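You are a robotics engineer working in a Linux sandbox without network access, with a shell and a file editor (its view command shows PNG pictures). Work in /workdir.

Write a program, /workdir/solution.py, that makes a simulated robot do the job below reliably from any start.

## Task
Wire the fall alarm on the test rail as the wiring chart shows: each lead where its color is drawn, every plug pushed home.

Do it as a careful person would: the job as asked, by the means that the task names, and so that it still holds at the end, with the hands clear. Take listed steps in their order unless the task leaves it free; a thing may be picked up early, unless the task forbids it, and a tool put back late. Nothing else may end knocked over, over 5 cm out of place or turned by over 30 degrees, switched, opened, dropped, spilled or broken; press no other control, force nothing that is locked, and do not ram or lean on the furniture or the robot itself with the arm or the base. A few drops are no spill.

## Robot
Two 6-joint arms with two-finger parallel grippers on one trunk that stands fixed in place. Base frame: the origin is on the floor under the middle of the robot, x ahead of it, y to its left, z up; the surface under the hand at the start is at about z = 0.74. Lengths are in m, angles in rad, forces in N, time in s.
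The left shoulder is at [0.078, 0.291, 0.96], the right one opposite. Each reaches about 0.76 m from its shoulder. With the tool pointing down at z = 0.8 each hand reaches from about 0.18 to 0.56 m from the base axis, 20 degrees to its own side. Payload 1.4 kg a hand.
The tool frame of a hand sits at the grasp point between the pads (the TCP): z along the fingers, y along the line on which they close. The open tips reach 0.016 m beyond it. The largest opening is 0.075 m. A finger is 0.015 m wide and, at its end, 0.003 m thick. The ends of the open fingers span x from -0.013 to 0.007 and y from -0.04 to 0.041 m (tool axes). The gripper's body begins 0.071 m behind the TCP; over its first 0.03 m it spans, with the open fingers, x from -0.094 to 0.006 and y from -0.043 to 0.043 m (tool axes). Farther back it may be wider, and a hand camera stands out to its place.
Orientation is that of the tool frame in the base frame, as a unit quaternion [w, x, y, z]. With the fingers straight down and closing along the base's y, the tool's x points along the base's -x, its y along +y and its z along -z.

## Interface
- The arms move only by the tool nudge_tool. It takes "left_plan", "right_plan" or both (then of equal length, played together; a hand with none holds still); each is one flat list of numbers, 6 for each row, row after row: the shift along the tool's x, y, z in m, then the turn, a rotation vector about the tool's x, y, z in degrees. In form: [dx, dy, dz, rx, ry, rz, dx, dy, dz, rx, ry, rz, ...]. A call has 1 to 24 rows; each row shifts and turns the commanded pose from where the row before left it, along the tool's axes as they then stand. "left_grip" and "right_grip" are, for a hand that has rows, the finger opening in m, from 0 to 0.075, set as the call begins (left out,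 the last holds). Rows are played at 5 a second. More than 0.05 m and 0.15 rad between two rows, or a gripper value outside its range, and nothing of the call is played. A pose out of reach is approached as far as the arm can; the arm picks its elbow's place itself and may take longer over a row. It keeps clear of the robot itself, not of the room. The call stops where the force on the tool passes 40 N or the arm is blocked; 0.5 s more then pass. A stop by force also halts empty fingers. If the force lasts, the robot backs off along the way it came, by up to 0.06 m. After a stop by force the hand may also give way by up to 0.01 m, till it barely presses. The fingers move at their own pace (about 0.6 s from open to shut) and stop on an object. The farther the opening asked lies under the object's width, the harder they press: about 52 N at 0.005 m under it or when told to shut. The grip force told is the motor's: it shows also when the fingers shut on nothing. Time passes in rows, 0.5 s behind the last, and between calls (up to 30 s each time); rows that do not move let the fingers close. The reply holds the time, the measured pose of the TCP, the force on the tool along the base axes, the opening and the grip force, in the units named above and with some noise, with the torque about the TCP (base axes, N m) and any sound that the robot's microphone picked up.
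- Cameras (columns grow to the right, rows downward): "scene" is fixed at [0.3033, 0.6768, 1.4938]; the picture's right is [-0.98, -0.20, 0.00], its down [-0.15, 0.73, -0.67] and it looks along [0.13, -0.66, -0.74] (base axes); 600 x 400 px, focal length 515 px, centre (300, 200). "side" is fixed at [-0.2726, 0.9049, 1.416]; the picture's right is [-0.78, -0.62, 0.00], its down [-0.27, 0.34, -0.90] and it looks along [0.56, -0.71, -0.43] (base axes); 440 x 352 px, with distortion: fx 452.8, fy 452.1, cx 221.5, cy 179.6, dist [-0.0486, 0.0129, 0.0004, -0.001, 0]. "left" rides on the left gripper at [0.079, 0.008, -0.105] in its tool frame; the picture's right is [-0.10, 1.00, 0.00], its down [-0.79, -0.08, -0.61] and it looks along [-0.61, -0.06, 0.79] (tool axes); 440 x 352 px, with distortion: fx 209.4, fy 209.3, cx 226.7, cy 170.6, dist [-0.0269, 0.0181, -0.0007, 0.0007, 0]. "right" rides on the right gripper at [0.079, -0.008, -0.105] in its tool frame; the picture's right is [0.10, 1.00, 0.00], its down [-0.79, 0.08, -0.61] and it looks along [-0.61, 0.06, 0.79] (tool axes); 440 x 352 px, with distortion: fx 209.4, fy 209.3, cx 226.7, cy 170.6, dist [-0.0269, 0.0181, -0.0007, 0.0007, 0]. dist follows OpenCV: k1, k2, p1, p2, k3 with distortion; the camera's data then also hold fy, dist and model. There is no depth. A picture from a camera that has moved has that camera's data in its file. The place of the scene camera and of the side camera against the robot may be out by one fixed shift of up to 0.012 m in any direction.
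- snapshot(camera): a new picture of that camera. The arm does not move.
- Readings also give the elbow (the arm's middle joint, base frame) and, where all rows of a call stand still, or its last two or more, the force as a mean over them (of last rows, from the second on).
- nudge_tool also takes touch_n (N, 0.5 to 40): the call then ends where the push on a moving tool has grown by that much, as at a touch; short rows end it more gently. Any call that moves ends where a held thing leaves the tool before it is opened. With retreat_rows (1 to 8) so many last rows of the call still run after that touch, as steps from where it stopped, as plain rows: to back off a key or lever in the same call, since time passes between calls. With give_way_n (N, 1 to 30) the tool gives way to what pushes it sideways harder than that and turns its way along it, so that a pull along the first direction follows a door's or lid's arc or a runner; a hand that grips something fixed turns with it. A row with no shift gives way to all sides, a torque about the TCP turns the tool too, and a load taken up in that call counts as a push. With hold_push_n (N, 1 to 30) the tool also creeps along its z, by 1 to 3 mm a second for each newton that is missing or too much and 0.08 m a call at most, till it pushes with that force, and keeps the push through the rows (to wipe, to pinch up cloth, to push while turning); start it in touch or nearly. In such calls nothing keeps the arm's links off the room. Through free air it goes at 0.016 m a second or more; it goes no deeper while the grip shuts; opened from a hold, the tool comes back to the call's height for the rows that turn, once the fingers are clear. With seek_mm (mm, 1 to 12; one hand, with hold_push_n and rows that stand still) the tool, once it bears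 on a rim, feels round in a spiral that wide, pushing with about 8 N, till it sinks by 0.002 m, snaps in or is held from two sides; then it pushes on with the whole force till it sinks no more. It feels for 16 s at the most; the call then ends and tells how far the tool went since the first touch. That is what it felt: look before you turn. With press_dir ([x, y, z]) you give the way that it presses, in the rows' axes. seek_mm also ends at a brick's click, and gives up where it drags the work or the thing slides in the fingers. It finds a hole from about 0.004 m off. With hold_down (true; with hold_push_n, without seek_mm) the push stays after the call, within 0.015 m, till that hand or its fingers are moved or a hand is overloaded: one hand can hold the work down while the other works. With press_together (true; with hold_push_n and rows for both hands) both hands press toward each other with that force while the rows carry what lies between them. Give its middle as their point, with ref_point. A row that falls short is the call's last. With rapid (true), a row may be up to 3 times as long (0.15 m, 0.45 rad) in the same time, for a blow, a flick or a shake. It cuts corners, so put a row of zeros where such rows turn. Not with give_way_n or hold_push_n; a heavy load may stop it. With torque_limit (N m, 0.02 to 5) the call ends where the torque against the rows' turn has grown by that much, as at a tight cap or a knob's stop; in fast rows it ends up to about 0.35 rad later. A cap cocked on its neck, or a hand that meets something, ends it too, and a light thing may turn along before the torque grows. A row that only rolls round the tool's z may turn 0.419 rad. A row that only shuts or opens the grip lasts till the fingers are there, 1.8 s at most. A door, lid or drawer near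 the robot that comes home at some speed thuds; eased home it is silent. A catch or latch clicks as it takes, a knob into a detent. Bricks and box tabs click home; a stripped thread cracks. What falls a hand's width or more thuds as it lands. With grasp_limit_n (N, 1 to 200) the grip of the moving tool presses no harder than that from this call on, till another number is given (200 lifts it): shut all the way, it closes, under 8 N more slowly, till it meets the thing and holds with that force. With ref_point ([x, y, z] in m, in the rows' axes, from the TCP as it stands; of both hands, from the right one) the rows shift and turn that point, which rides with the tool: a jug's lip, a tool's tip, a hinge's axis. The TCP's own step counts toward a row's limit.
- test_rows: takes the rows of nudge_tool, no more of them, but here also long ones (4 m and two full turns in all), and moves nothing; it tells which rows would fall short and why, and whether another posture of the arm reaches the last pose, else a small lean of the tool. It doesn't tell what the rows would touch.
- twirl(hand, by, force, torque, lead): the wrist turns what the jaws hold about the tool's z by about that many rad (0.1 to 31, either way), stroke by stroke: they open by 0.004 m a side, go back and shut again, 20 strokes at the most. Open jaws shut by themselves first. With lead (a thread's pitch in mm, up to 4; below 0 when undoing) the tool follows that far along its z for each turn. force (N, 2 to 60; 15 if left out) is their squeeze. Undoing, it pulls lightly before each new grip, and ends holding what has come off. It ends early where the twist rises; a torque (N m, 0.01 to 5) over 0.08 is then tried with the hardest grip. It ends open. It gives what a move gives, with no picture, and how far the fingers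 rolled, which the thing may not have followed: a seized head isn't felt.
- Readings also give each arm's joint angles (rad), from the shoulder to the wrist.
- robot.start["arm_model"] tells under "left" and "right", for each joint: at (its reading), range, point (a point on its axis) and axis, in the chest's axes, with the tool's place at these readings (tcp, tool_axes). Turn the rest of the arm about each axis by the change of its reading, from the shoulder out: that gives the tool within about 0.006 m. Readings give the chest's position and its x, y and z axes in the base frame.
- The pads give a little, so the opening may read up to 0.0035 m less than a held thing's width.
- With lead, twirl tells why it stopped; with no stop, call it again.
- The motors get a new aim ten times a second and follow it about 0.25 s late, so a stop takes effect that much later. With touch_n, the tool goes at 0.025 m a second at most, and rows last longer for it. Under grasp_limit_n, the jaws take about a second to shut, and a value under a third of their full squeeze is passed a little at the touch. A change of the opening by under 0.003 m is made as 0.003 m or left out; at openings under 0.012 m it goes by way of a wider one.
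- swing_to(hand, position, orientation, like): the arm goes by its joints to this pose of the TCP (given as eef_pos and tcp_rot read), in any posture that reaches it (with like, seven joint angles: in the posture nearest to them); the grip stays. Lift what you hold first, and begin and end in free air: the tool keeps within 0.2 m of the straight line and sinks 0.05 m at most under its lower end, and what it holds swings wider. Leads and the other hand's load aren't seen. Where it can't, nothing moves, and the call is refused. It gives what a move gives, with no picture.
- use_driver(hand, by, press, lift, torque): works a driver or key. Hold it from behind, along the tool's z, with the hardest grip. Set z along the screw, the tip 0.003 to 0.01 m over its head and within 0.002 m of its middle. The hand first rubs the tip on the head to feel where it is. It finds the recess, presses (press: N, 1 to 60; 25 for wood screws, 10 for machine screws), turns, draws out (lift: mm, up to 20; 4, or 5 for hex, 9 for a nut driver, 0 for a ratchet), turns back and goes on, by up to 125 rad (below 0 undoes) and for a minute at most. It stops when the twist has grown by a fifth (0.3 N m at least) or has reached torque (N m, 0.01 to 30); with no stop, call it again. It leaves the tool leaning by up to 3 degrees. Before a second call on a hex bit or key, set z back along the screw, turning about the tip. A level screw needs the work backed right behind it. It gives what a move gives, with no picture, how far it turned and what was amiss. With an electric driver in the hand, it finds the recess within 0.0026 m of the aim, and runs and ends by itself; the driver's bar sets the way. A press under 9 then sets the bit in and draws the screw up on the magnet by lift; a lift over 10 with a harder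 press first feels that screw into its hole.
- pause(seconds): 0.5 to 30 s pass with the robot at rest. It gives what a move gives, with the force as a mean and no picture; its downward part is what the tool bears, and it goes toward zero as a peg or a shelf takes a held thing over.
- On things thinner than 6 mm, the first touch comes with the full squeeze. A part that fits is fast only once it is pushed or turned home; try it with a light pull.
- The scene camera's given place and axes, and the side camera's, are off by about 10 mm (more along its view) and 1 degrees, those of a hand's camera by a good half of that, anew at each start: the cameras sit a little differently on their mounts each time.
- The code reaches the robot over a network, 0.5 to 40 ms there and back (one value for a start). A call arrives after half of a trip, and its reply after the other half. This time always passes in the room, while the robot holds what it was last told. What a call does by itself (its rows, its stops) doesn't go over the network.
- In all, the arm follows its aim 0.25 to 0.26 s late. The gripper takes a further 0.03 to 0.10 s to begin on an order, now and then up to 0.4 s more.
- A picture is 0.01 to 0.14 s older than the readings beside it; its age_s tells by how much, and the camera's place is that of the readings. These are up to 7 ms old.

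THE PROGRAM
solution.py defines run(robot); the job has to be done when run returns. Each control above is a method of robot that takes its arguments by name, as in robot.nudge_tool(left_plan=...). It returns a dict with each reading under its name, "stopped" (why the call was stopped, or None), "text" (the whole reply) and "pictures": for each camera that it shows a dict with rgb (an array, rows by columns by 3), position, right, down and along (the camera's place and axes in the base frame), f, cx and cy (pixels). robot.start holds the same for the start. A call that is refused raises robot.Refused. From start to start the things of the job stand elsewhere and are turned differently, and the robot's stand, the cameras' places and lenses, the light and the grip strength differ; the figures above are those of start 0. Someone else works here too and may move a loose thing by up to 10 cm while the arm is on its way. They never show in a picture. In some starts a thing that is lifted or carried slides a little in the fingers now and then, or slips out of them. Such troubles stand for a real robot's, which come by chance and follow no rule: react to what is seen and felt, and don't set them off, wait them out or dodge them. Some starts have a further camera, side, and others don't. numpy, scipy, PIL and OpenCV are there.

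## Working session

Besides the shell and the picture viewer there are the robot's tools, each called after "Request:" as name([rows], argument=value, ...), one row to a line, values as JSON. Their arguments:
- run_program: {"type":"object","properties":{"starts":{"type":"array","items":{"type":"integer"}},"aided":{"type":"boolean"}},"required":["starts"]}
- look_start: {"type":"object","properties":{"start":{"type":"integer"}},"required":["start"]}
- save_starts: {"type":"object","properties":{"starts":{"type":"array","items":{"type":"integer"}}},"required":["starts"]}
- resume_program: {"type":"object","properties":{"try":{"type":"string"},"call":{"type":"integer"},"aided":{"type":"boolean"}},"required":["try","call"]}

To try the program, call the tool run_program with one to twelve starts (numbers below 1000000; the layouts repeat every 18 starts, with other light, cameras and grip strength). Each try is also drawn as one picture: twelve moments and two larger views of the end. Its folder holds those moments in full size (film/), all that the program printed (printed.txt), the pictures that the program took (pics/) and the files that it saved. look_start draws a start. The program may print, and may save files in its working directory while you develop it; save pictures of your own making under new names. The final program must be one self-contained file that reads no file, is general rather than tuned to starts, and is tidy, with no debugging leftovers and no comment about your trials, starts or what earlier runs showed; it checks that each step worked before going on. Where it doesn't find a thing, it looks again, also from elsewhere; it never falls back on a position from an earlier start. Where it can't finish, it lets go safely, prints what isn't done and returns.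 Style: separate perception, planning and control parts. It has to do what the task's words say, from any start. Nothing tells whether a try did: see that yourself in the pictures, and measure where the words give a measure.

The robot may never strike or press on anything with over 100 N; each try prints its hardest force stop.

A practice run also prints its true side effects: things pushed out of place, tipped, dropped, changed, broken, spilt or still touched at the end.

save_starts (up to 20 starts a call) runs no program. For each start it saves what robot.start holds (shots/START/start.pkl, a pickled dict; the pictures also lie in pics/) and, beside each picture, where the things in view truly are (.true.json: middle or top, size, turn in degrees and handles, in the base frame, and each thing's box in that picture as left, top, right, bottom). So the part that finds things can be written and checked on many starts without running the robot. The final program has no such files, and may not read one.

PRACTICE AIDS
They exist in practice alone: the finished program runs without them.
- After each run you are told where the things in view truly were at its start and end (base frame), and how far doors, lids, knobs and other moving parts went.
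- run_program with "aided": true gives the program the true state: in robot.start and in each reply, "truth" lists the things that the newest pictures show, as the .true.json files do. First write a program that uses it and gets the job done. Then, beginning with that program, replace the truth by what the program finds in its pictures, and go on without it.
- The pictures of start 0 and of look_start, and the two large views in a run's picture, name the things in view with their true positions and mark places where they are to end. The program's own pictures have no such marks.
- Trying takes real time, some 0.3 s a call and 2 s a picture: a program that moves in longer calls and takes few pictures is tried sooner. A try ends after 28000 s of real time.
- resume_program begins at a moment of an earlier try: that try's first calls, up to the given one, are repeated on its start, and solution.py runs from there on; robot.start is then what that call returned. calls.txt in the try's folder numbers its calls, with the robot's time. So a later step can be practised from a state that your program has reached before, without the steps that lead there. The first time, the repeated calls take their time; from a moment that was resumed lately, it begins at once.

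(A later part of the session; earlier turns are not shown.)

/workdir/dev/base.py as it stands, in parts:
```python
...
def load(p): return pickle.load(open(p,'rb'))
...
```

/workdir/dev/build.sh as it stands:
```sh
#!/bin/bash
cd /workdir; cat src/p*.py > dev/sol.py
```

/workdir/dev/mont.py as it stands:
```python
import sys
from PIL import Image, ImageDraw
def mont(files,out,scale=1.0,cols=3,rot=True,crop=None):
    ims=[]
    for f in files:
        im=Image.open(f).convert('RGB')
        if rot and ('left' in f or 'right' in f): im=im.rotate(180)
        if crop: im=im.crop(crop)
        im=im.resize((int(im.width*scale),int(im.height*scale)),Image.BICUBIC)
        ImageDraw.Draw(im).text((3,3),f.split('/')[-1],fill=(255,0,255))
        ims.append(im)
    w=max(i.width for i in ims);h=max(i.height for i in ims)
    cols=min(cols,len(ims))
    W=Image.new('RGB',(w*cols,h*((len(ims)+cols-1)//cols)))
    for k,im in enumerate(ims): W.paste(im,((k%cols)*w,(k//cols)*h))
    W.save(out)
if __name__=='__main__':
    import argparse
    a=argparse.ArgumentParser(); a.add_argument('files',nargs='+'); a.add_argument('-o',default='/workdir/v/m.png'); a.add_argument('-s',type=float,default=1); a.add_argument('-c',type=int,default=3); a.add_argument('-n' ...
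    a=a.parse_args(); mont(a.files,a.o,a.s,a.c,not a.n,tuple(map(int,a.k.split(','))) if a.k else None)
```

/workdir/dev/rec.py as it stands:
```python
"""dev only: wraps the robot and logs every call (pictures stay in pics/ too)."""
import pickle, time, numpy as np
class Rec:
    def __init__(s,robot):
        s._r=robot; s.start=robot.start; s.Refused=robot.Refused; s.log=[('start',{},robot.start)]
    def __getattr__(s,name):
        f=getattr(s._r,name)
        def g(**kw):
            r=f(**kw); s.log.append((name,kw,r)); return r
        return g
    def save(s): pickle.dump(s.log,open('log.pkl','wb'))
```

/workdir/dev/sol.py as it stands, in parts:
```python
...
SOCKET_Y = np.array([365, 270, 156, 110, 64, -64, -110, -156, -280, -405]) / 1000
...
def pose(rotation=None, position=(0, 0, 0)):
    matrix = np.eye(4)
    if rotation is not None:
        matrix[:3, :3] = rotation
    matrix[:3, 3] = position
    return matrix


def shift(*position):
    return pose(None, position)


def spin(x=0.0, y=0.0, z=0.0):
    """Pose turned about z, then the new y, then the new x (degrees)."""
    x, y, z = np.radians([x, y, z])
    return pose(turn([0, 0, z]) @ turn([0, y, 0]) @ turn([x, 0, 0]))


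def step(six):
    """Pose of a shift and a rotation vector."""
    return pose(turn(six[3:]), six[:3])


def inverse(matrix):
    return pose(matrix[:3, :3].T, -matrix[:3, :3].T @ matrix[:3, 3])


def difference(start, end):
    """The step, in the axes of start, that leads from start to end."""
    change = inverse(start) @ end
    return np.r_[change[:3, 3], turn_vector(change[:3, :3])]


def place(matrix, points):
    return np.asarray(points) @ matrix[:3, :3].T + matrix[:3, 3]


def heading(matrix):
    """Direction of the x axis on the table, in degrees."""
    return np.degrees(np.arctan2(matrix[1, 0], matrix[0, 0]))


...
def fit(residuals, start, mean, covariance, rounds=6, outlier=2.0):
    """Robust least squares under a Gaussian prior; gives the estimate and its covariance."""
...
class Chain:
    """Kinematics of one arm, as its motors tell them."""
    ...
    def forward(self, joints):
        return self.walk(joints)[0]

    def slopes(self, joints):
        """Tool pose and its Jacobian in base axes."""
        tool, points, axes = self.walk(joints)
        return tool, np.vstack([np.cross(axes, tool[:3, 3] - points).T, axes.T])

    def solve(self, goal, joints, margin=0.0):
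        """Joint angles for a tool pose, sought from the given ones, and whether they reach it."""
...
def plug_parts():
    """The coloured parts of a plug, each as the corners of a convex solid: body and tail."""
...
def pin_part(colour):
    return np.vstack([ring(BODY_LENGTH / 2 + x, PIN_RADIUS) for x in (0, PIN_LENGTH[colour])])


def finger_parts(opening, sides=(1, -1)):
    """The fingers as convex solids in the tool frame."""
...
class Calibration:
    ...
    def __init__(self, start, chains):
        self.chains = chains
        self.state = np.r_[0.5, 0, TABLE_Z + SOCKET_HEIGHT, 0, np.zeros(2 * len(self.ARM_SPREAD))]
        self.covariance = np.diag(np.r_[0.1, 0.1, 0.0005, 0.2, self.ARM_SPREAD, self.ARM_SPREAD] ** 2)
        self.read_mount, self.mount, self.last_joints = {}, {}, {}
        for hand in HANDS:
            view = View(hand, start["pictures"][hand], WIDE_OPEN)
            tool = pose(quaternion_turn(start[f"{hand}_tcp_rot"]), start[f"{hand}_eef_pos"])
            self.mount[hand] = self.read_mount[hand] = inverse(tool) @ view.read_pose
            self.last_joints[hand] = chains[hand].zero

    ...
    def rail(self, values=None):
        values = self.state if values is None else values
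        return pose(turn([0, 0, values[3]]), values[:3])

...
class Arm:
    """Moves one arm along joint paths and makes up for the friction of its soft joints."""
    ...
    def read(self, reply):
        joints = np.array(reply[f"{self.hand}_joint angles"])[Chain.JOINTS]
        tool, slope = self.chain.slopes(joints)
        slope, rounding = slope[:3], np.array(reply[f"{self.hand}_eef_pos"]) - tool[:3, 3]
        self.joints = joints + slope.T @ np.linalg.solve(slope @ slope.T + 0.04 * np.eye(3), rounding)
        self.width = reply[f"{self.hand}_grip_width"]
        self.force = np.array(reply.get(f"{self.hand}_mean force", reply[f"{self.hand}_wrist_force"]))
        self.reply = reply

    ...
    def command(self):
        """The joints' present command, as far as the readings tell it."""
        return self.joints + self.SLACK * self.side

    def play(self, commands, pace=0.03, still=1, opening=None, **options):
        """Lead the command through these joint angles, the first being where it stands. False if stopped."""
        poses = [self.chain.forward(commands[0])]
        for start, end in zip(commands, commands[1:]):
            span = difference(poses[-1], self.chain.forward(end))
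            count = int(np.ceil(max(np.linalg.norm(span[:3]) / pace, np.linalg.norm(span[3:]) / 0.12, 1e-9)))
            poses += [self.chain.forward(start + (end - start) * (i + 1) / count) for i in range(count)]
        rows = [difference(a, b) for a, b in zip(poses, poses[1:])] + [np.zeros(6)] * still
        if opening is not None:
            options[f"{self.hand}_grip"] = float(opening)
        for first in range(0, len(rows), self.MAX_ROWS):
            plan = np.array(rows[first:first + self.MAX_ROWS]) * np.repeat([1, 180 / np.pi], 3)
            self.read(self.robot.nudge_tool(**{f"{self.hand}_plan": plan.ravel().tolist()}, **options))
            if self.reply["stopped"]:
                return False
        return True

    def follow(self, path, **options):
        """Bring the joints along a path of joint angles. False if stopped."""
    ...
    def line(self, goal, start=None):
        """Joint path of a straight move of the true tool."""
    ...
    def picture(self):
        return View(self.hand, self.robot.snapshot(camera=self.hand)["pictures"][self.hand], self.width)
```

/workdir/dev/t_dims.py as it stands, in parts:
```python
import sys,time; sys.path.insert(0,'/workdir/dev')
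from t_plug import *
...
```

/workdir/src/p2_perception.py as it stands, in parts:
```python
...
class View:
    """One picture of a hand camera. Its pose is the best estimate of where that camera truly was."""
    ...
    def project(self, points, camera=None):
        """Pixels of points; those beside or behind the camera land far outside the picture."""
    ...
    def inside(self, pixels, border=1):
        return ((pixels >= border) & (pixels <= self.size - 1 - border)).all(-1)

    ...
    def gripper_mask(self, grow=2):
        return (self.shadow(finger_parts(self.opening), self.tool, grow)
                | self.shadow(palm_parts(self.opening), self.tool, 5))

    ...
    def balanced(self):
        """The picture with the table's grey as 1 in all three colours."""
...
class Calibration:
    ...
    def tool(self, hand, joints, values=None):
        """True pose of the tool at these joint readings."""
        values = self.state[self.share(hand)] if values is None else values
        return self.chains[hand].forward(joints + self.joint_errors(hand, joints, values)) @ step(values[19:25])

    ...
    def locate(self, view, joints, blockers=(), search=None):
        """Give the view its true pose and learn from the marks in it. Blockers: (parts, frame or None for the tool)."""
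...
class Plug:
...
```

View /workdir/v/m.png

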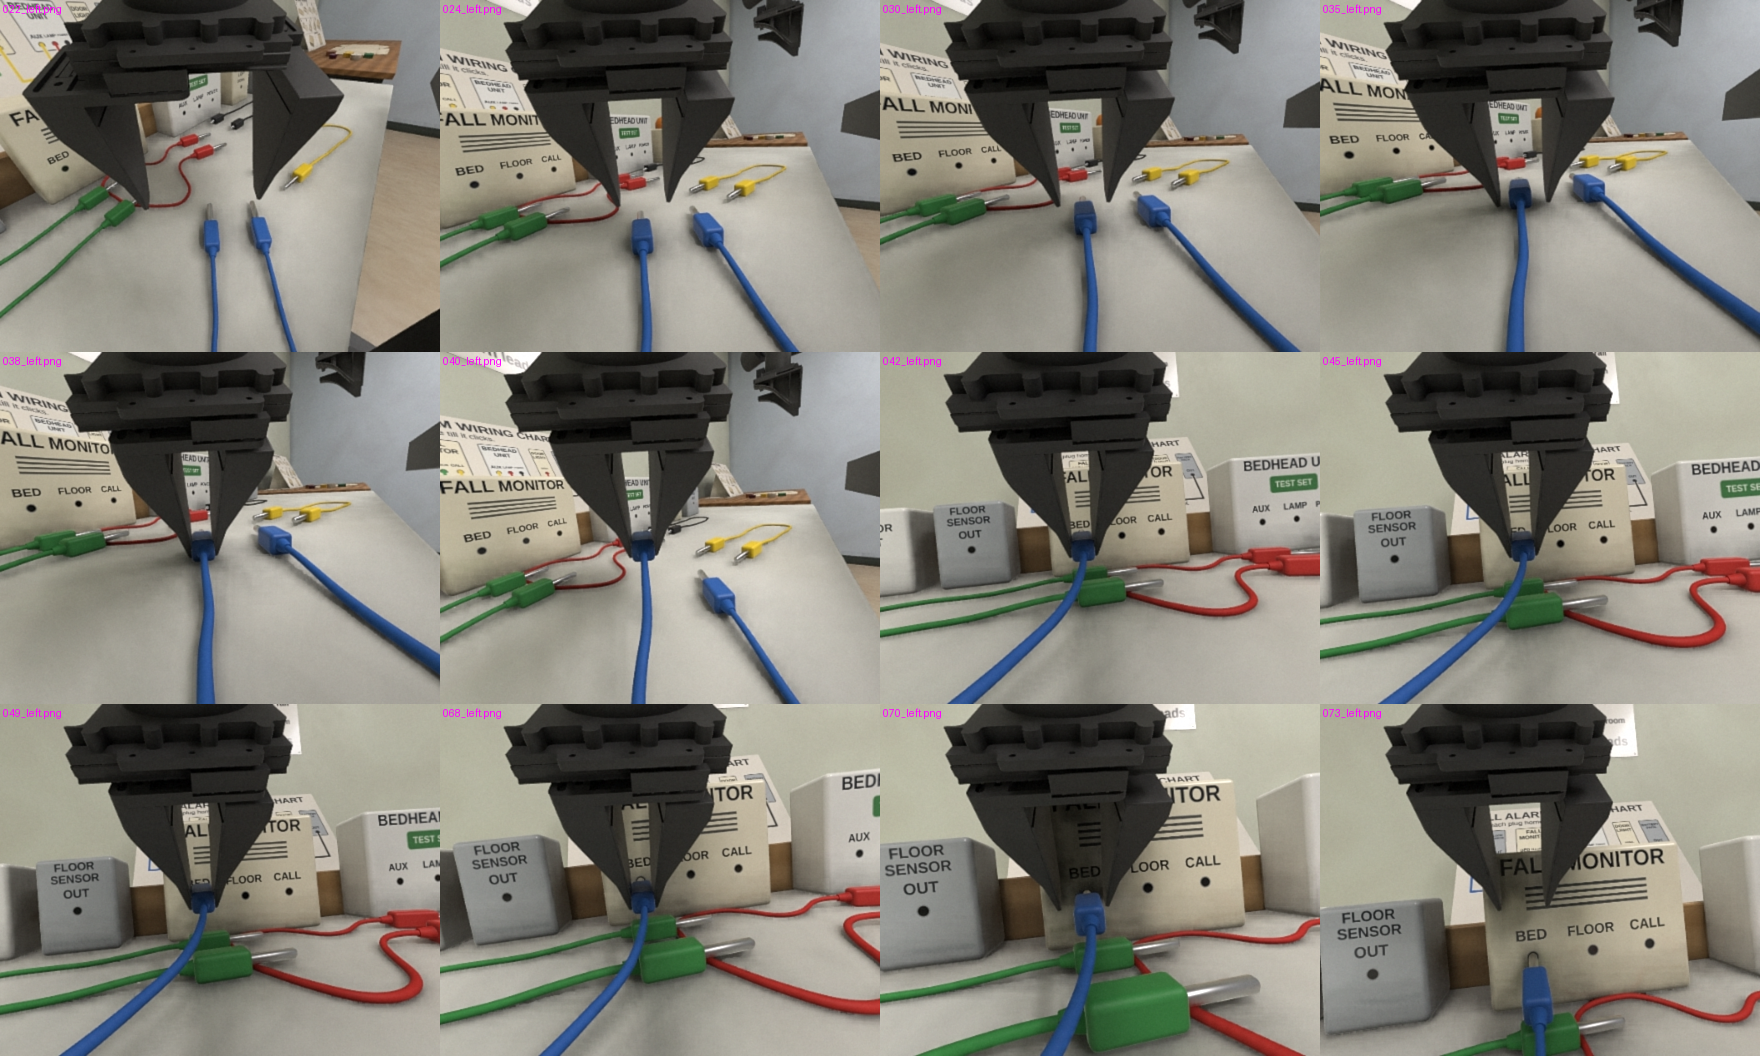

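```bash
cd /workdir; cat > /tmp/a.py <<'E'
import sys; sys.path.insert(0,'/workdir/dev')
from sol import *
import pickle
np.set_printoptions(suppress=True,linewidth=220,precision=2)
log=pickle.load(open(f'/workdir/runs/004_start0/log.pkl','rb')); st=log[0][2]
h='left'; ch=Chain(st,h)
def meas(r):
    q=np.array(r[h+'_joint angles'])[Chain.JOINTS]; t,s=ch.slopes(q); s=s[:3]
    return q+s.T@np.linalg.solve(s@s.T+.04*np.eye(3),np.array(r[h+'_eef_pos'])-t[:3,3])
C=ch.forward(meas(st)); last=meas(st); D=[]
for i,(n,kw,r) in enumerate(log):
    if n!='nudge_tool': continue
    for row in np.reshape(kw[h+'_plan'],(-1,6)): C=C@step(row*np.repeat([1,np.pi/180],3))
    q=meas(r)
    if r['stopped']: C=ch.forward(q)
    c=ch.solve(C,q)[0]; J=ch.slopes(q)[1]
    tau=J.T@np.r_[r.get(h+'_mean force',r[h+'_wrist_force']),r[h+'_moment']]
    print(i,'moved',np.degrees(q-last),'c-q',np.degrees(c-q),'tau',-tau); last=q; D.append((i,np.degrees(c-q),-tau))
D=[d for d in D if d[0]>42 and d[0]<58]
for j in range(6): print(j,np.polyfit([d[1][j] for d in D],[d[2][j] for d in D],1)*[57.3,1])
E
python3 /tmp/a.py; python3 dev/mont.py runs/004_start0/pics/{035,038,040,049}_left.png -k 160,150,250,230 -s 5 -c 4 -o v/m.png
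```

```text
1 moved [  3.14 -11.18  32.89 -43.13  12.07   1.6 ] c-q [ 0.38 -0.74  0.47 -1.34  0.98  0.34] tau [ 0.14  0.24  0.96  0.66 -0.05 -0.01]
3 moved [ 14.37  14.07 -16.2    3.82   5.45  13.13] c-q [ 0.22  1.13 -1.25  1.24  0.91  0.65] tau [ 0.19 -0.22 -0.83 -0.59  0.    0.06]
5 moved [-33.6  -22.89  23.91  -6.01 -12.57 -31.12] c-q [-0.16 -0.72  0.61 -0.86 -0.48 -0.81] tau [-0.21  0.11  0.51  0.34  0.08 -0.05]
7 moved [-22.68   0.7    0.61  -1.07  -9.69 -20.91] c-q [-0.29  0.68 -1.13 -0.63 -0.73 -0.82] tau [-0.07 -0.28 -0.82 -0.59  0.05 -0.07]
9 moved [ 11.02  17.32  16.81 -46.91   5.49   8.6 ] c-q [ 0.14  0.7   0.55 -1.65  0.57  0.48] tau [-0.07 -0.12 -0.3  -0.19  0.06  0.01]
11 moved [  3.59  -1.29  -6.55  22.76 -20.33 -41.71] c-q [ 0.27  0.61 -0.81  1.04 -0.7  -0.8 ] tau [ 0.23 -0.02 -0.25 -0.13 -0.15 -0.02]
13 moved [ 32.06   8.48  -3.97 -14.98  41.12  70.42] c-q [ 0.26  1.04 -0.92  1.15  0.84  1.19] tau [ 0.17 -0.17 -0.79 -0.45 -0.07  0.08]
15 moved [  8.22  16.94 -34.48  48.24   4.17  55.29] c-q [ 0.33  1.08 -0.84  1.03 -0.79  0.99] tau [ 0.19 -0.32 -1.04 -0.74 -0.07  0.18]
17 moved [ -16.22  -19.22   25.79  -16.83  -30.48 -104.9 ] c-q [-0.3  -1.53  1.05  0.52 -0.79 -0.87] tau [-0.11  0.01  0.47  0.42  0.07 -0.04]
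19 moved [ -3.91  -1.08  25.87 -47.51 -12.31  -1.49] c-q [-0.27  0.51  0.47 -1.25 -0.83 -0.55] tau [-0.38  0.39  0.31  0.1   0.23 -0.08]
21 moved [-0.45  5.13  0.81 -6.87 -0.89 -0.58] c-q [-0.37  0.54  0.42 -1.17 -0.78 -0.31] tau [-0.24  0.4   0.27  0.1   0.17 -0.09]
22 moved [-0.18  0.03 -0.01 -0.41 -0.19  0.18] c-q [-0.3   0.51  0.43 -0.77 -0.59  0.8 ] tau [ 0.08  0.45  0.3   0.13 -0.03  0.01]
23 moved [ 0.2  -0.01 -0.01  0.11  0.41  0.28] c-q [-0.14  0.52  0.44  0.84  0.44  0.51] tau [-0.05  0.39  0.41  0.21  0.03  0.06]
24 moved [-0.22  0.01  0.05  0.31 -0.12 -0.17] c-q [-0.36  0.51  0.39  0.86 -0.81 -0.65] tau [-0.11  0.17  0.14  0.05  0.04 -0.02]
26 moved [ 0.    3.8   0.73 -3.13 -0.12  0.11] c-q [0. 0. 0. 0. 0. 0.] tau [ 0.21  0.6  -0.25 -0.07 -0.1   0.  ]
27 moved [ 0.1   0.02 -1.34 -0.38  0.01 -0.11] c-q [ 0.01  0.76 -0.15 -1.67  0.33  0.17] tau [-0.13  0.21 -0.05 -0.03  0.11 -0.05]
28 moved [-0.08  0.53  1.88 -1.89  0.1   0.12] c-q [ 0.06  1.08  0.59 -1.48  0.57  0.2 ] tau [-0.07  0.87  0.69  0.36  0.12 -0.02]
29 moved [ 0.1   0.   -0.25  0.45  0.12 -0.  ] c-q [ 0.03  1.26 -1.19 -0.39  0.7   0.21] tau [ 0.31  1.79 -1.24 -0.42  0.03 -0.04]
31 moved [ 0.    0.32 -0.56 -0.05  0.4  -0.11] c-q [ 0.03  0.94 -0.62 -0.34  0.3   0.32] tau [ 0.06  0.42 -0.56 -0.22  0.09 -0.07]
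33 moved [ -0.1  -11.83  -1.07  11.58  -0.12   0.  ] c-q [ 0.1  -0.51 -0.93  1.05  0.41  0.31] tau [ 0.14 -0.33 -0.23 -0.06 -0.13  0.07]
35 moved [ -0.13  16.58  -9.53 -18.4   34.12  35.46] c-q [ 0.53  0.98 -0.65 -1.61  1.03  0.96] tau [-0.22  0.11 -0.35 -0.14  0.07  0.06]
37 moved [-0.36  1.99 -3.38 -0.8   0.21 -0.45] c-q [-0.15  0.83 -0.64 -1.11  0.81 -0.16] tau [-0.01  0.03 -0.3  -0.13  0.   -0.02]
39 moved [-0.73  0.08 -0.34  0.28 -0.34 -0.23] c-q [-0.26  0.8  -0.45  0.24 -0.7  -0.41] tau [ 0.07 -0.36 -0.64 -0.27 -0.04  0.03]
40 moved [-0.19  0.03  0.54  0.01 -0.57 -0.46] c-q [-0.18  0.79  0.59  0.31 -0.42 -0.21] tau [ 0.05  0.47  0.3   0.19 -0.06 -0.01]
41 moved [ 0.   -0.11 -0.62  0.09  0.11  0.17] c-q [ 0.19 -0.97 -0.52  0.31  0.95  0.87] tau [ 0.03 -0.32 -0.24 -0.13  0.04  0.01]
43 moved [-0.07  0.33 -0.52  0.28 -0.13  0.  ] c-q [-0.11  0.89 -0.81  0.91  0.11  0.  ] tau [ 0.    0.15 -0.23 -0.03 -0.04 -0.  ]
44 moved [-0.23  0.46 -0.76  0.31  0.03 -0.01] c-q [-0.14  0.89 -0.99  1.02 -0.11 -0.16] tau [-0.09  0.06 -0.5  -0.18 -0.03  0.04]
45 moved [-0.23  0.46 -1.02  0.41 -0.12  0.  ] c-q [-0.16  0.9  -0.91  1.03 -0.19 -0.32] tau [-0.16 -0.14 -0.68 -0.28  0.01  0.01]
46 moved [-0.16  0.34 -0.75  0.74 -0.17 -0.11] c-q [-0.25  1.03 -1.1   0.72 -0.21 -0.37] tau [ 0.07  0.03 -0.59 -0.24 -0.12  0.03]
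47 moved [-0.08  0.43 -0.95  1.59 -0.13 -0.05] c-q [-0.41  1.06 -1.1  -0.45 -0.27 -0.48] tau [-0.16  0.12 -0.78 -0.29 -0.05  0.03]
48 moved [-0.07  0.47 -0.71  1.07 -0.2  -0.01] c-q [-0.58  1.07 -1.34 -1.09 -0.25 -0.63] tau [-0.48  0.03 -1.19 -0.47  0.09 -0.05]
49 moved [-0.39  0.81 -1.04  1.02 -0.17 -0.23] c-q [-0.43  0.74 -1.27 -1.67 -0.27 -0.54] tau [-0.4  -0.57 -1.51 -0.69  0.09 -0.06]
50 moved [-0.23  0.59 -0.91  0.26 -0.14 -0.11] c-q [-0.42  0.63 -1.32 -1.49 -0.3  -0.58] tau [-0.22 -0.48 -1.33 -0.6   0.03 -0.02]
51 moved [-0.04  0.01 -0.31  0.53 -0.1  -0.06] c-q [-0.6   1.1  -1.99 -1.57 -0.38 -0.67] tau [-0.46  1.22 -2.   -0.63 -0.18  0.  ]
52 moved [-0.03  0.07 -0.63  1.18  0.01 -0.12] c-q [-0.79  1.51 -2.35 -2.29 -0.56 -0.69] tau [-1.14  2.44 -2.53 -0.83 -0.11 -0.01]
53 moved [-0.01  0.02 -0.76  1.51  0.   -0.12] c-q [-0.99  1.97 -2.57 -3.34 -0.73 -0.71] tau [-1.26  3.2  -2.91 -1.04 -0.2  -0.06]
54 moved [-0.04  0.01 -0.81  1.6  -0.03  0.01] c-q [-1.16  2.45 -2.76 -4.47 -0.86 -0.85] tau [-1.15  3.45 -3.36 -1.36 -0.3  -0.03]
55 moved [-0.02  0.01 -0.94  1.82 -0.05 -0.  ] c-q [-1.35  2.93 -2.82 -5.82 -0.97 -0.98] tau [-1.46  3.5  -3.54 -1.53 -0.17 -0.06]
56 moved [-0.08  0.05 -0.58  1.08 -0.12  0.  ] c-q [-1.46  3.37 -3.24 -6.43 -1.   -1.11] tau [-1.44  3.45 -3.76 -1.71 -0.22 -0.1 ]
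57 moved [-0.06  0.08 -0.89  1.67 -0.21 -0.  ] c-q [-1.59  3.8  -3.37 -7.62 -0.94 -1.24] tau [-1.71  4.01 -4.09 -1.99 -0.19 -0.15]
59 moved [-1.47  3.12 -2.81 -6.36 -0.29 -0.97] c-q [-0.13  0.68 -0.56 -1.25 -0.66 -0.26] tau [-0.36  0.86 -0.92 -0.41 -0.08 -0.01]
61 moved [ 0.29 -8.81  1.59  5.1   0.23  0.46] c-q [ 0.36 -0.99  1.02  0.7   0.7   0.66] tau [-0.34 -0.22  0.4   0.21  0.17  0.01]
0 [68.15  0.16]
1 [89.03 -1.15]
2 [83.21  0.77]
3 [12.24 -0.33]
4 [14.11  0.02]
5 [7.21 0.05]
```

View /workdir/v/m.png

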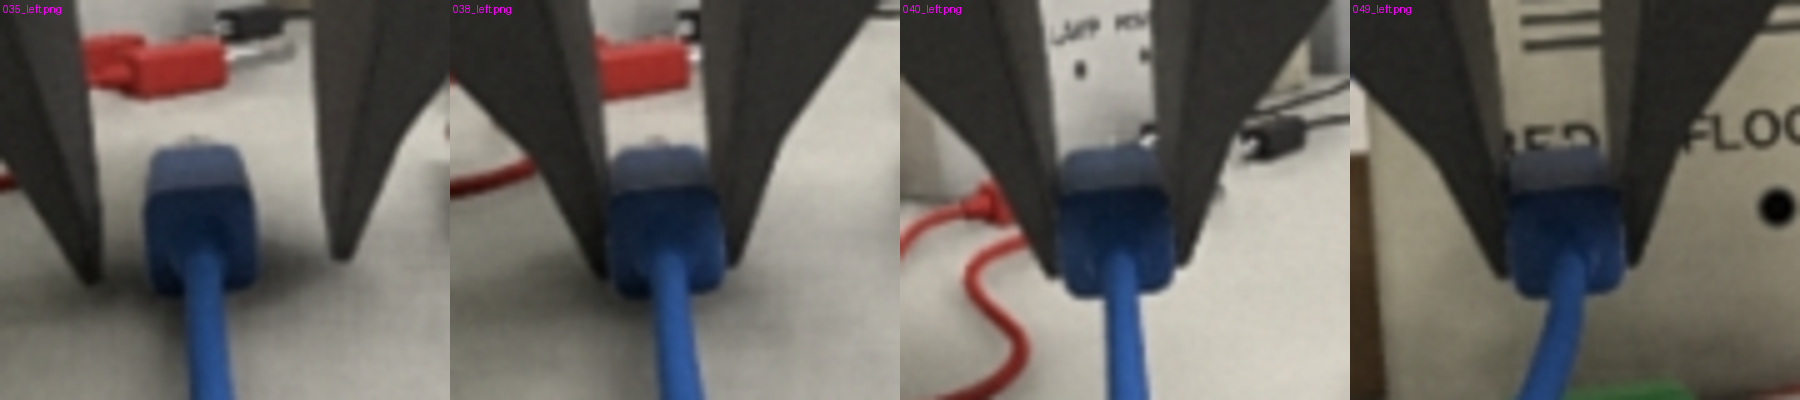

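```bash
cd /workdir
cat >> src/p2_perception.py <<'E'


def outline_samples(view, frame):
    """Points along the outline of a plug's body (plug frame) and the outward direction of each in the picture."""
    body = plug_parts()[0]
    pixels = view.project(place(frame, body))
    hull = cv2.convexHull(pixels.astype(np.float32), returnPoints=False)[:, 0]
    starts, edges = body[hull], np.roll(body[hull], -1, 0) - body[hull]
    runs = np.roll(pixels[hull], -1, 0) - pixels[hull]
    lengths = np.maximum(np.hypot(*runs.T), 1e-9)
    ends = np.cumsum(lengths)
    along = np.arange(0, ends[-1], 1.0)
    index = np.searchsorted(ends, along, "right")
    share = 1 - (ends[index] - along) / lengths[index]
    return starts[index] + edges[index] * share[:, None], (runs[:, ::-1] * [1, -1] / lengths[:, None])[index]


def fit_edges(view, plug, spread, hidden, reaches=(5, 2.5, 1.5)):
    """Move a near plug's outline onto the edges in the picture; unlike colours, these show in shade and gloss."""
    free = np.flatnonzero(spread)
    shade, x = np.ascontiguousarray(view.balanced().min(2)), np.zeros(len(free))

    def frame(x):
        six = np.zeros(6)
        six[free] = x
        return plug.pose @ step(six)

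    for reach in reaches:
        points, normals = outline_samples(view, frame(x))
        offsets = np.arange(-reach - 1, reach + 1.01, 0.125)
        lines = (view.project(place(frame(x), points))[:, None] + normals[:, None] * offsets[:, None]).astype(np.float32)
        profiles = cv2.remap(shade, lines[..., 0], lines[..., 1], cv2.INTER_CUBIC)
        covered = cv2.remap(hidden.astype(np.uint8), lines[..., 0], lines[..., 1], cv2.INTER_NEAREST) > 0
        covered |= ~view.inside(lines)
        rises = (profiles[:, 16:] - profiles[:, :-16]) * ~(covered[:, 16:] | covered[:, :-16])
        best = (rises * np.exp(-0.3 * (offsets[8:-8] / reach) ** 2)).argmax(1)
        rows, middle = np.arange(len(points)), len(offsets) // 2
        open_view = ~covered[:, middle - 8:middle + 9].any(1)
        found = open_view & (rises[rows, best] > 0.1) & (best > 0) & (best < rises.shape[1] - 1)
        if found.sum() < 8:
            return Plug(plug.colour, plug.pose, 9.0)
        edges = lines[rows, best + 8]

        def errors(x):
            return ((view.project(place(frame(x), points)) - edges) * normals).sum(1)

        x, _ = fit(lambda x: errors(x)[found] / 0.5, x, np.zeros(len(free)), np.diag(np.asarray(spread)[free] ** 2),
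                   outlier=0.5 * reach)
    misfit = 1 - (found & (np.abs(errors(x)) < 0.8)).sum() / open_view.sum()
    return Plug(plug.colour, frame(x), misfit, np.linalg.norm(frame(x)[:3, 3] - view.pose[:3, 3]))
E
./dev/build.sh; cat > /tmp/a.py <<'E'
import sys; sys.path.insert(0,'/workdir/dev')
from sol import *
import pickle
np.set_printoptions(suppress=True,linewidth=220,precision=2)
S=np.r_[[1e3]*3,[57.3]*3]
def hp(x,y,z,yaw,tilt,lean=0): return shift(x,y,z)@spin(z=yaw)@spin(x=lean)@spin(y=-tilt)@pose(np.diag([-1.,1,-1]))
log=pickle.load(open(f'/workdir/runs/004_start0/log.pkl','rb')); st=log[0][2]
cal,held,side,n=pickle.load(open('dev/state.pkl','rb'))
class Rb: start=st
a=Arm(Rb,'left',cal); grasp=hp(-0.007,0,0.0098,0,40)
pl=Plug('blue',shift(.3365,.137,.7475)@spin(z=-52.5)); tiles=[]
for i,(nm,kw,r) in enumerate(log):
    if nm=='nudge_tool': a.read(r)
    elif i in(20,25,30,32,34,36,38,42,58):
        v=View('left',r['pictures']['left'],a.width); cal.locate(v,a.joints)
        if i<=30:
            pl=fit_edges(v,pl,[.005,.005,0,0,0,.1],v.gripper_mask(0)); held=inverse(v.tool)@pl.pose; p=pl
            print(i,pl.pose[:3,3]*1e3,heading(pl.pose),pl.misfit,difference(inverse(grasp),held)*S)
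            d=difference(inverse(grasp),held); d[[1,3,5]]=0; held0=inverse(grasp)@step(d)
        else:
            p=fit_edges(v,Plug('blue',v.tool@held0),[.002,.0005,.002,0.02,.05,.01],v.gripper_mask(0)); print(i,difference(inverse(grasp),inverse(v.tool)@p.pose)*S,p.misfit,'tip',place(grasp@inverse(v.tool)@p.pose,[.046,0,0])*1e3)
        u=v.project(p.pose[:3,3]); x0,y0=int(u[0])-25,int(u[1])-28; s=7
        im=cv2.resize(v.rgb.astype(np.uint8)[y0:y0+56,x0:x0+50],None,fx=s,fy=s,interpolation=cv2.INTER_CUBIC)
        for fr,parts,col in ((p.pose,plug_parts()[:1]+[pin_part('blue')],(255,0,255)),(v.tool,finger_parts(v.opening),(255,255,0))):
          for part in parts:
            h=cv2.convexHull((((v.project(place(fr,part))-[x0,y0]+0.5)*s-0.5)*8).astype(np.int32)); cv2.polylines(im,[h],True,col,1,cv2.LINE_AA,3)
        tiles.append(im[::-1,::-1])
tiles.append(tiles[0]*0)
cv2.imwrite('v/m.png',np.vstack([np.hstack(tiles[i:i+5]) for i in (0,5)])[...,::-1])
E
python3 /tmp/a.py
```

```text
20 [337.23 136.53 747.5 ] -52.20774945012746 0.17924528301886788 [  3.76   2.71 -32.37   0.09  -0.95  -0.15]
25 [336.62 137.09 747.5 ] -50.553777437384994 0.20952380952380956 [ -0.33  -0.29 -16.26   0.07   0.23   1.5 ]
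30 [335.51 137.82 747.5 ] -50.2557545687223 0.29591836734693877 [ 2.7   1.5   0.34  0.31 -0.1   1.71]
32 [ 3.6  -0.39 -0.53  0.1   0.74  0.14] 0.19148936170212771 tip [49.6  -0.28 -1.12]
34 [ 3.67 -0.36 -0.53 -0.19  0.97  0.1 ] 0.10869565217391308 tip [49.66 -0.27 -1.31]
36 [ 3.92 -0.33 -0.59  0.16  0.92  0.03] 0.13043478260869568 tip [49.91 -0.31 -1.33]
38 [ 3.9  -0.33 -0.69  0.18  1.25  0.06] 0.19565217391304346 tip [49.89 -0.28 -1.69]
42 [ 3.8  -0.29 -0.57  0.33  0.9   0.1 ] 0.25531914893617025 tip [49.79 -0.21 -1.3 ]
58 [ 3.82 -0.43  0.35 -0.23 -3.73 -0.03] 0.26530612244897955 tip [49.72 -0.45  3.34]
```

View /workdir/v/m.png

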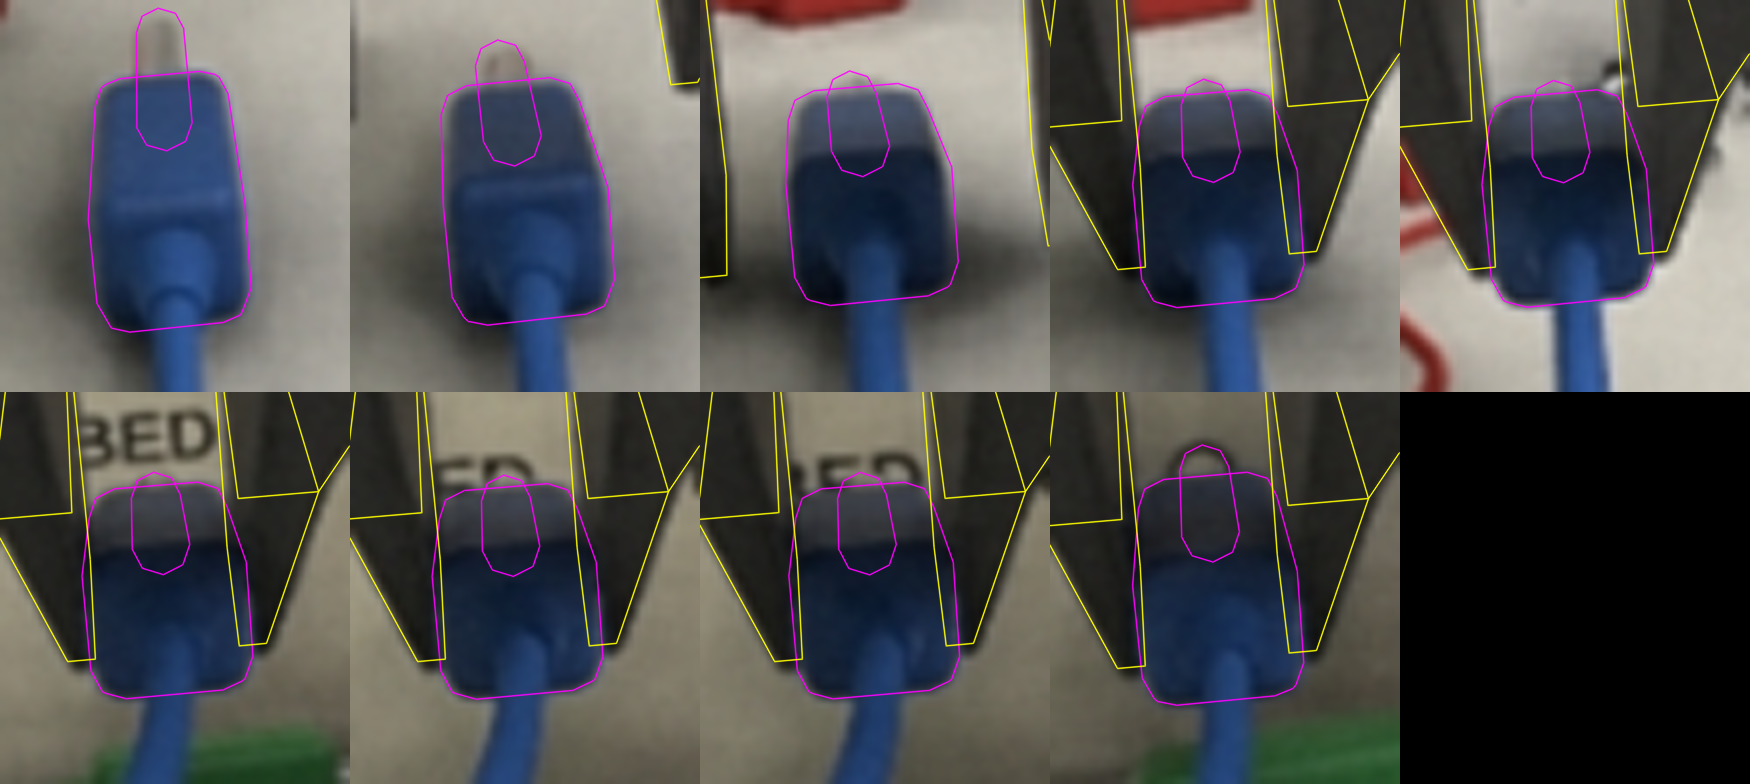

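```bash
cd /workdir; sed -n 38,46p runs/004_start0/calls.txt | cut -c1-150
cat > dev/exp.py <<'E'
import sys; sys.path.insert(0,'/workdir/dev')
from sol import *
from rec import Rec
import pickle,traceback
np.set_printoptions(suppress=True,linewidth=220,precision=2)
S=np.r_[[1e3]*3,[57.3]*3]
def hp(x,y,z,yaw,tilt,lean=0): return shift(x,y,z)@spin(z=yaw)@spin(x=lean)@spin(y=-tilt)@pose(np.diag([-1.,1,-1]))
LOG=open('log.txt','w')
def P(*a): print(*a,file=LOG,flush=True)
def wrapper(go):
  def run(robot):
    robot=Rec(robot)
    try: go(robot)
    except Exception: traceback.print_exc()
    robot.save()
  return run
E
cat > solution.py <<'E'
import sys; sys.path.insert(0,'/workdir/dev')
from exp import *
@wrapper
def run(robot):
    cal,held,side,n=pickle.load(open('/workdir/dev/state.pkl','rb'))
    P(list(robot.start))
    class Rb: pass
    r=robot.pause(seconds=0.5); robot.start=r
    a=Arm(robot,'left',cal); a.side=side
    grasp=hp(-0.007,0,0.0098,0,40); held=inverse(grasp)@step([.0035,-.0003,-.0006,0,.016,0])
    G=cal.rail()@shift(-0.046-0.04,SOCKET_Y[2],0.01)@inverse(held)
    a.follow(a.line(G)); P(difference(G,a.tool())*S)
    c=a.command()
    for j,amp in ((1,.3),(2,.3),(3,.3),(4,.3),(0,.12)):
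        P('joint',j)
        for s in [1]*8+[-1]*9+[1]*7+[-1]*5:
            c1=c.copy(); c1[j]+=np.radians(amp*s); q=a.joints
            a.play([c,c1],still=0); c=c1
            P('  ',s,'moved',np.degrees(a.joints-q),'c-q',np.degrees(c-a.joints)[j].round(2))
E
```

```text
38 41.5 s snapshot
39 42.6 s nudge_tool
40 43.5 s nudge_tool
41 44.5 s nudge_tool
42 44.5 s snapshot
43 45.7 s nudge_tool
44 46.9 s nudge_tool
45 48.0 s nudge_tool
46 49.1 s nudge_tool
```

Request:
resume_program(try="004_start0", call=42, aided=true)

```text
start 0: the program ran to its end; ended at 154 s after 147 calls; force stops 1, the hardest at 40 N; side effects: cs blue lead a is still touched; picture: runs/005_start0/film.png
truly, at the start (base frame, m): blue lead middle [0.247, 0.218, 0.743]; blue plug middle [0.348, 0.132, 0.747], turned -141.0 degrees; blue plug middle [0.309, 0.1, 0.747], turned -141.0 degrees; green lead middle [0.463, 0.295, 0.743]; green plug middle [0.497, 0.166, 0.747], turned -176.0 degrees; green plug middle [0.447, 0.163, 0.747], turned -176.0 degrees; yellow lead middle [0.303, -0.139, 0.743]; yellow plug middle [0.302, -0.006, 0.747], turned -10.0 degrees; yellow plug middle [0.351, -0.015, 0.747], turned -10.0 degrees; red lead middle [0.474, 0.102, 0.743]; red plug middle [0.492, -0.015, 0.747], turned 159.0 degrees; red plug middle [0.446, 0.003, 0.747], turned 159.0 degrees; black lead middle [0.483, -0.235, 0.743]; black plug middle [0.461, -0.113, 0.747], turned -1.0 degrees; black plug middle [0.511, -0.115, 0.747], turned -1.0 degrees
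truly, at the end (base frame, m): blue lead middle [0.313, 0.226, 0.755]; blue plug middle [0.458, 0.179, 0.789], turned -90.0 degrees; blue plug middle [0.308, 0.097, 0.747], turned -155.0 degrees; green lead middle [0.463, 0.295, 0.743]; green plug middle [0.497, 0.166, 0.747], turned -176.0 degrees; green plug middle [0.447, 0.163, 0.747], turned -176.0 degrees; yellow lead middle [0.303, -0.139, 0.743]; yellow plug middle [0.302, -0.006, 0.747], turned -10.0 degrees; yellow plug middle [0.351, -0.015, 0.747], turned -10.0 degrees; red lead middle [0.474, 0.102, 0.743]; red plug middle [0.492, -0.015, 0.747], turned 159.0 degrees; red plug middle [0.446, 0.003, 0.747], turned 159.0 degrees; black lead middle [0.483, -0.235, 0.743]; black plug middle [0.461, -0.113, 0.747], turned -1.0 degrees; black plug middle [0.511, -0.115, 0.747], turned -1.0 degrees; wiring chart middle [0.774, 0.082, 0.873], turned -92.0 degrees
```

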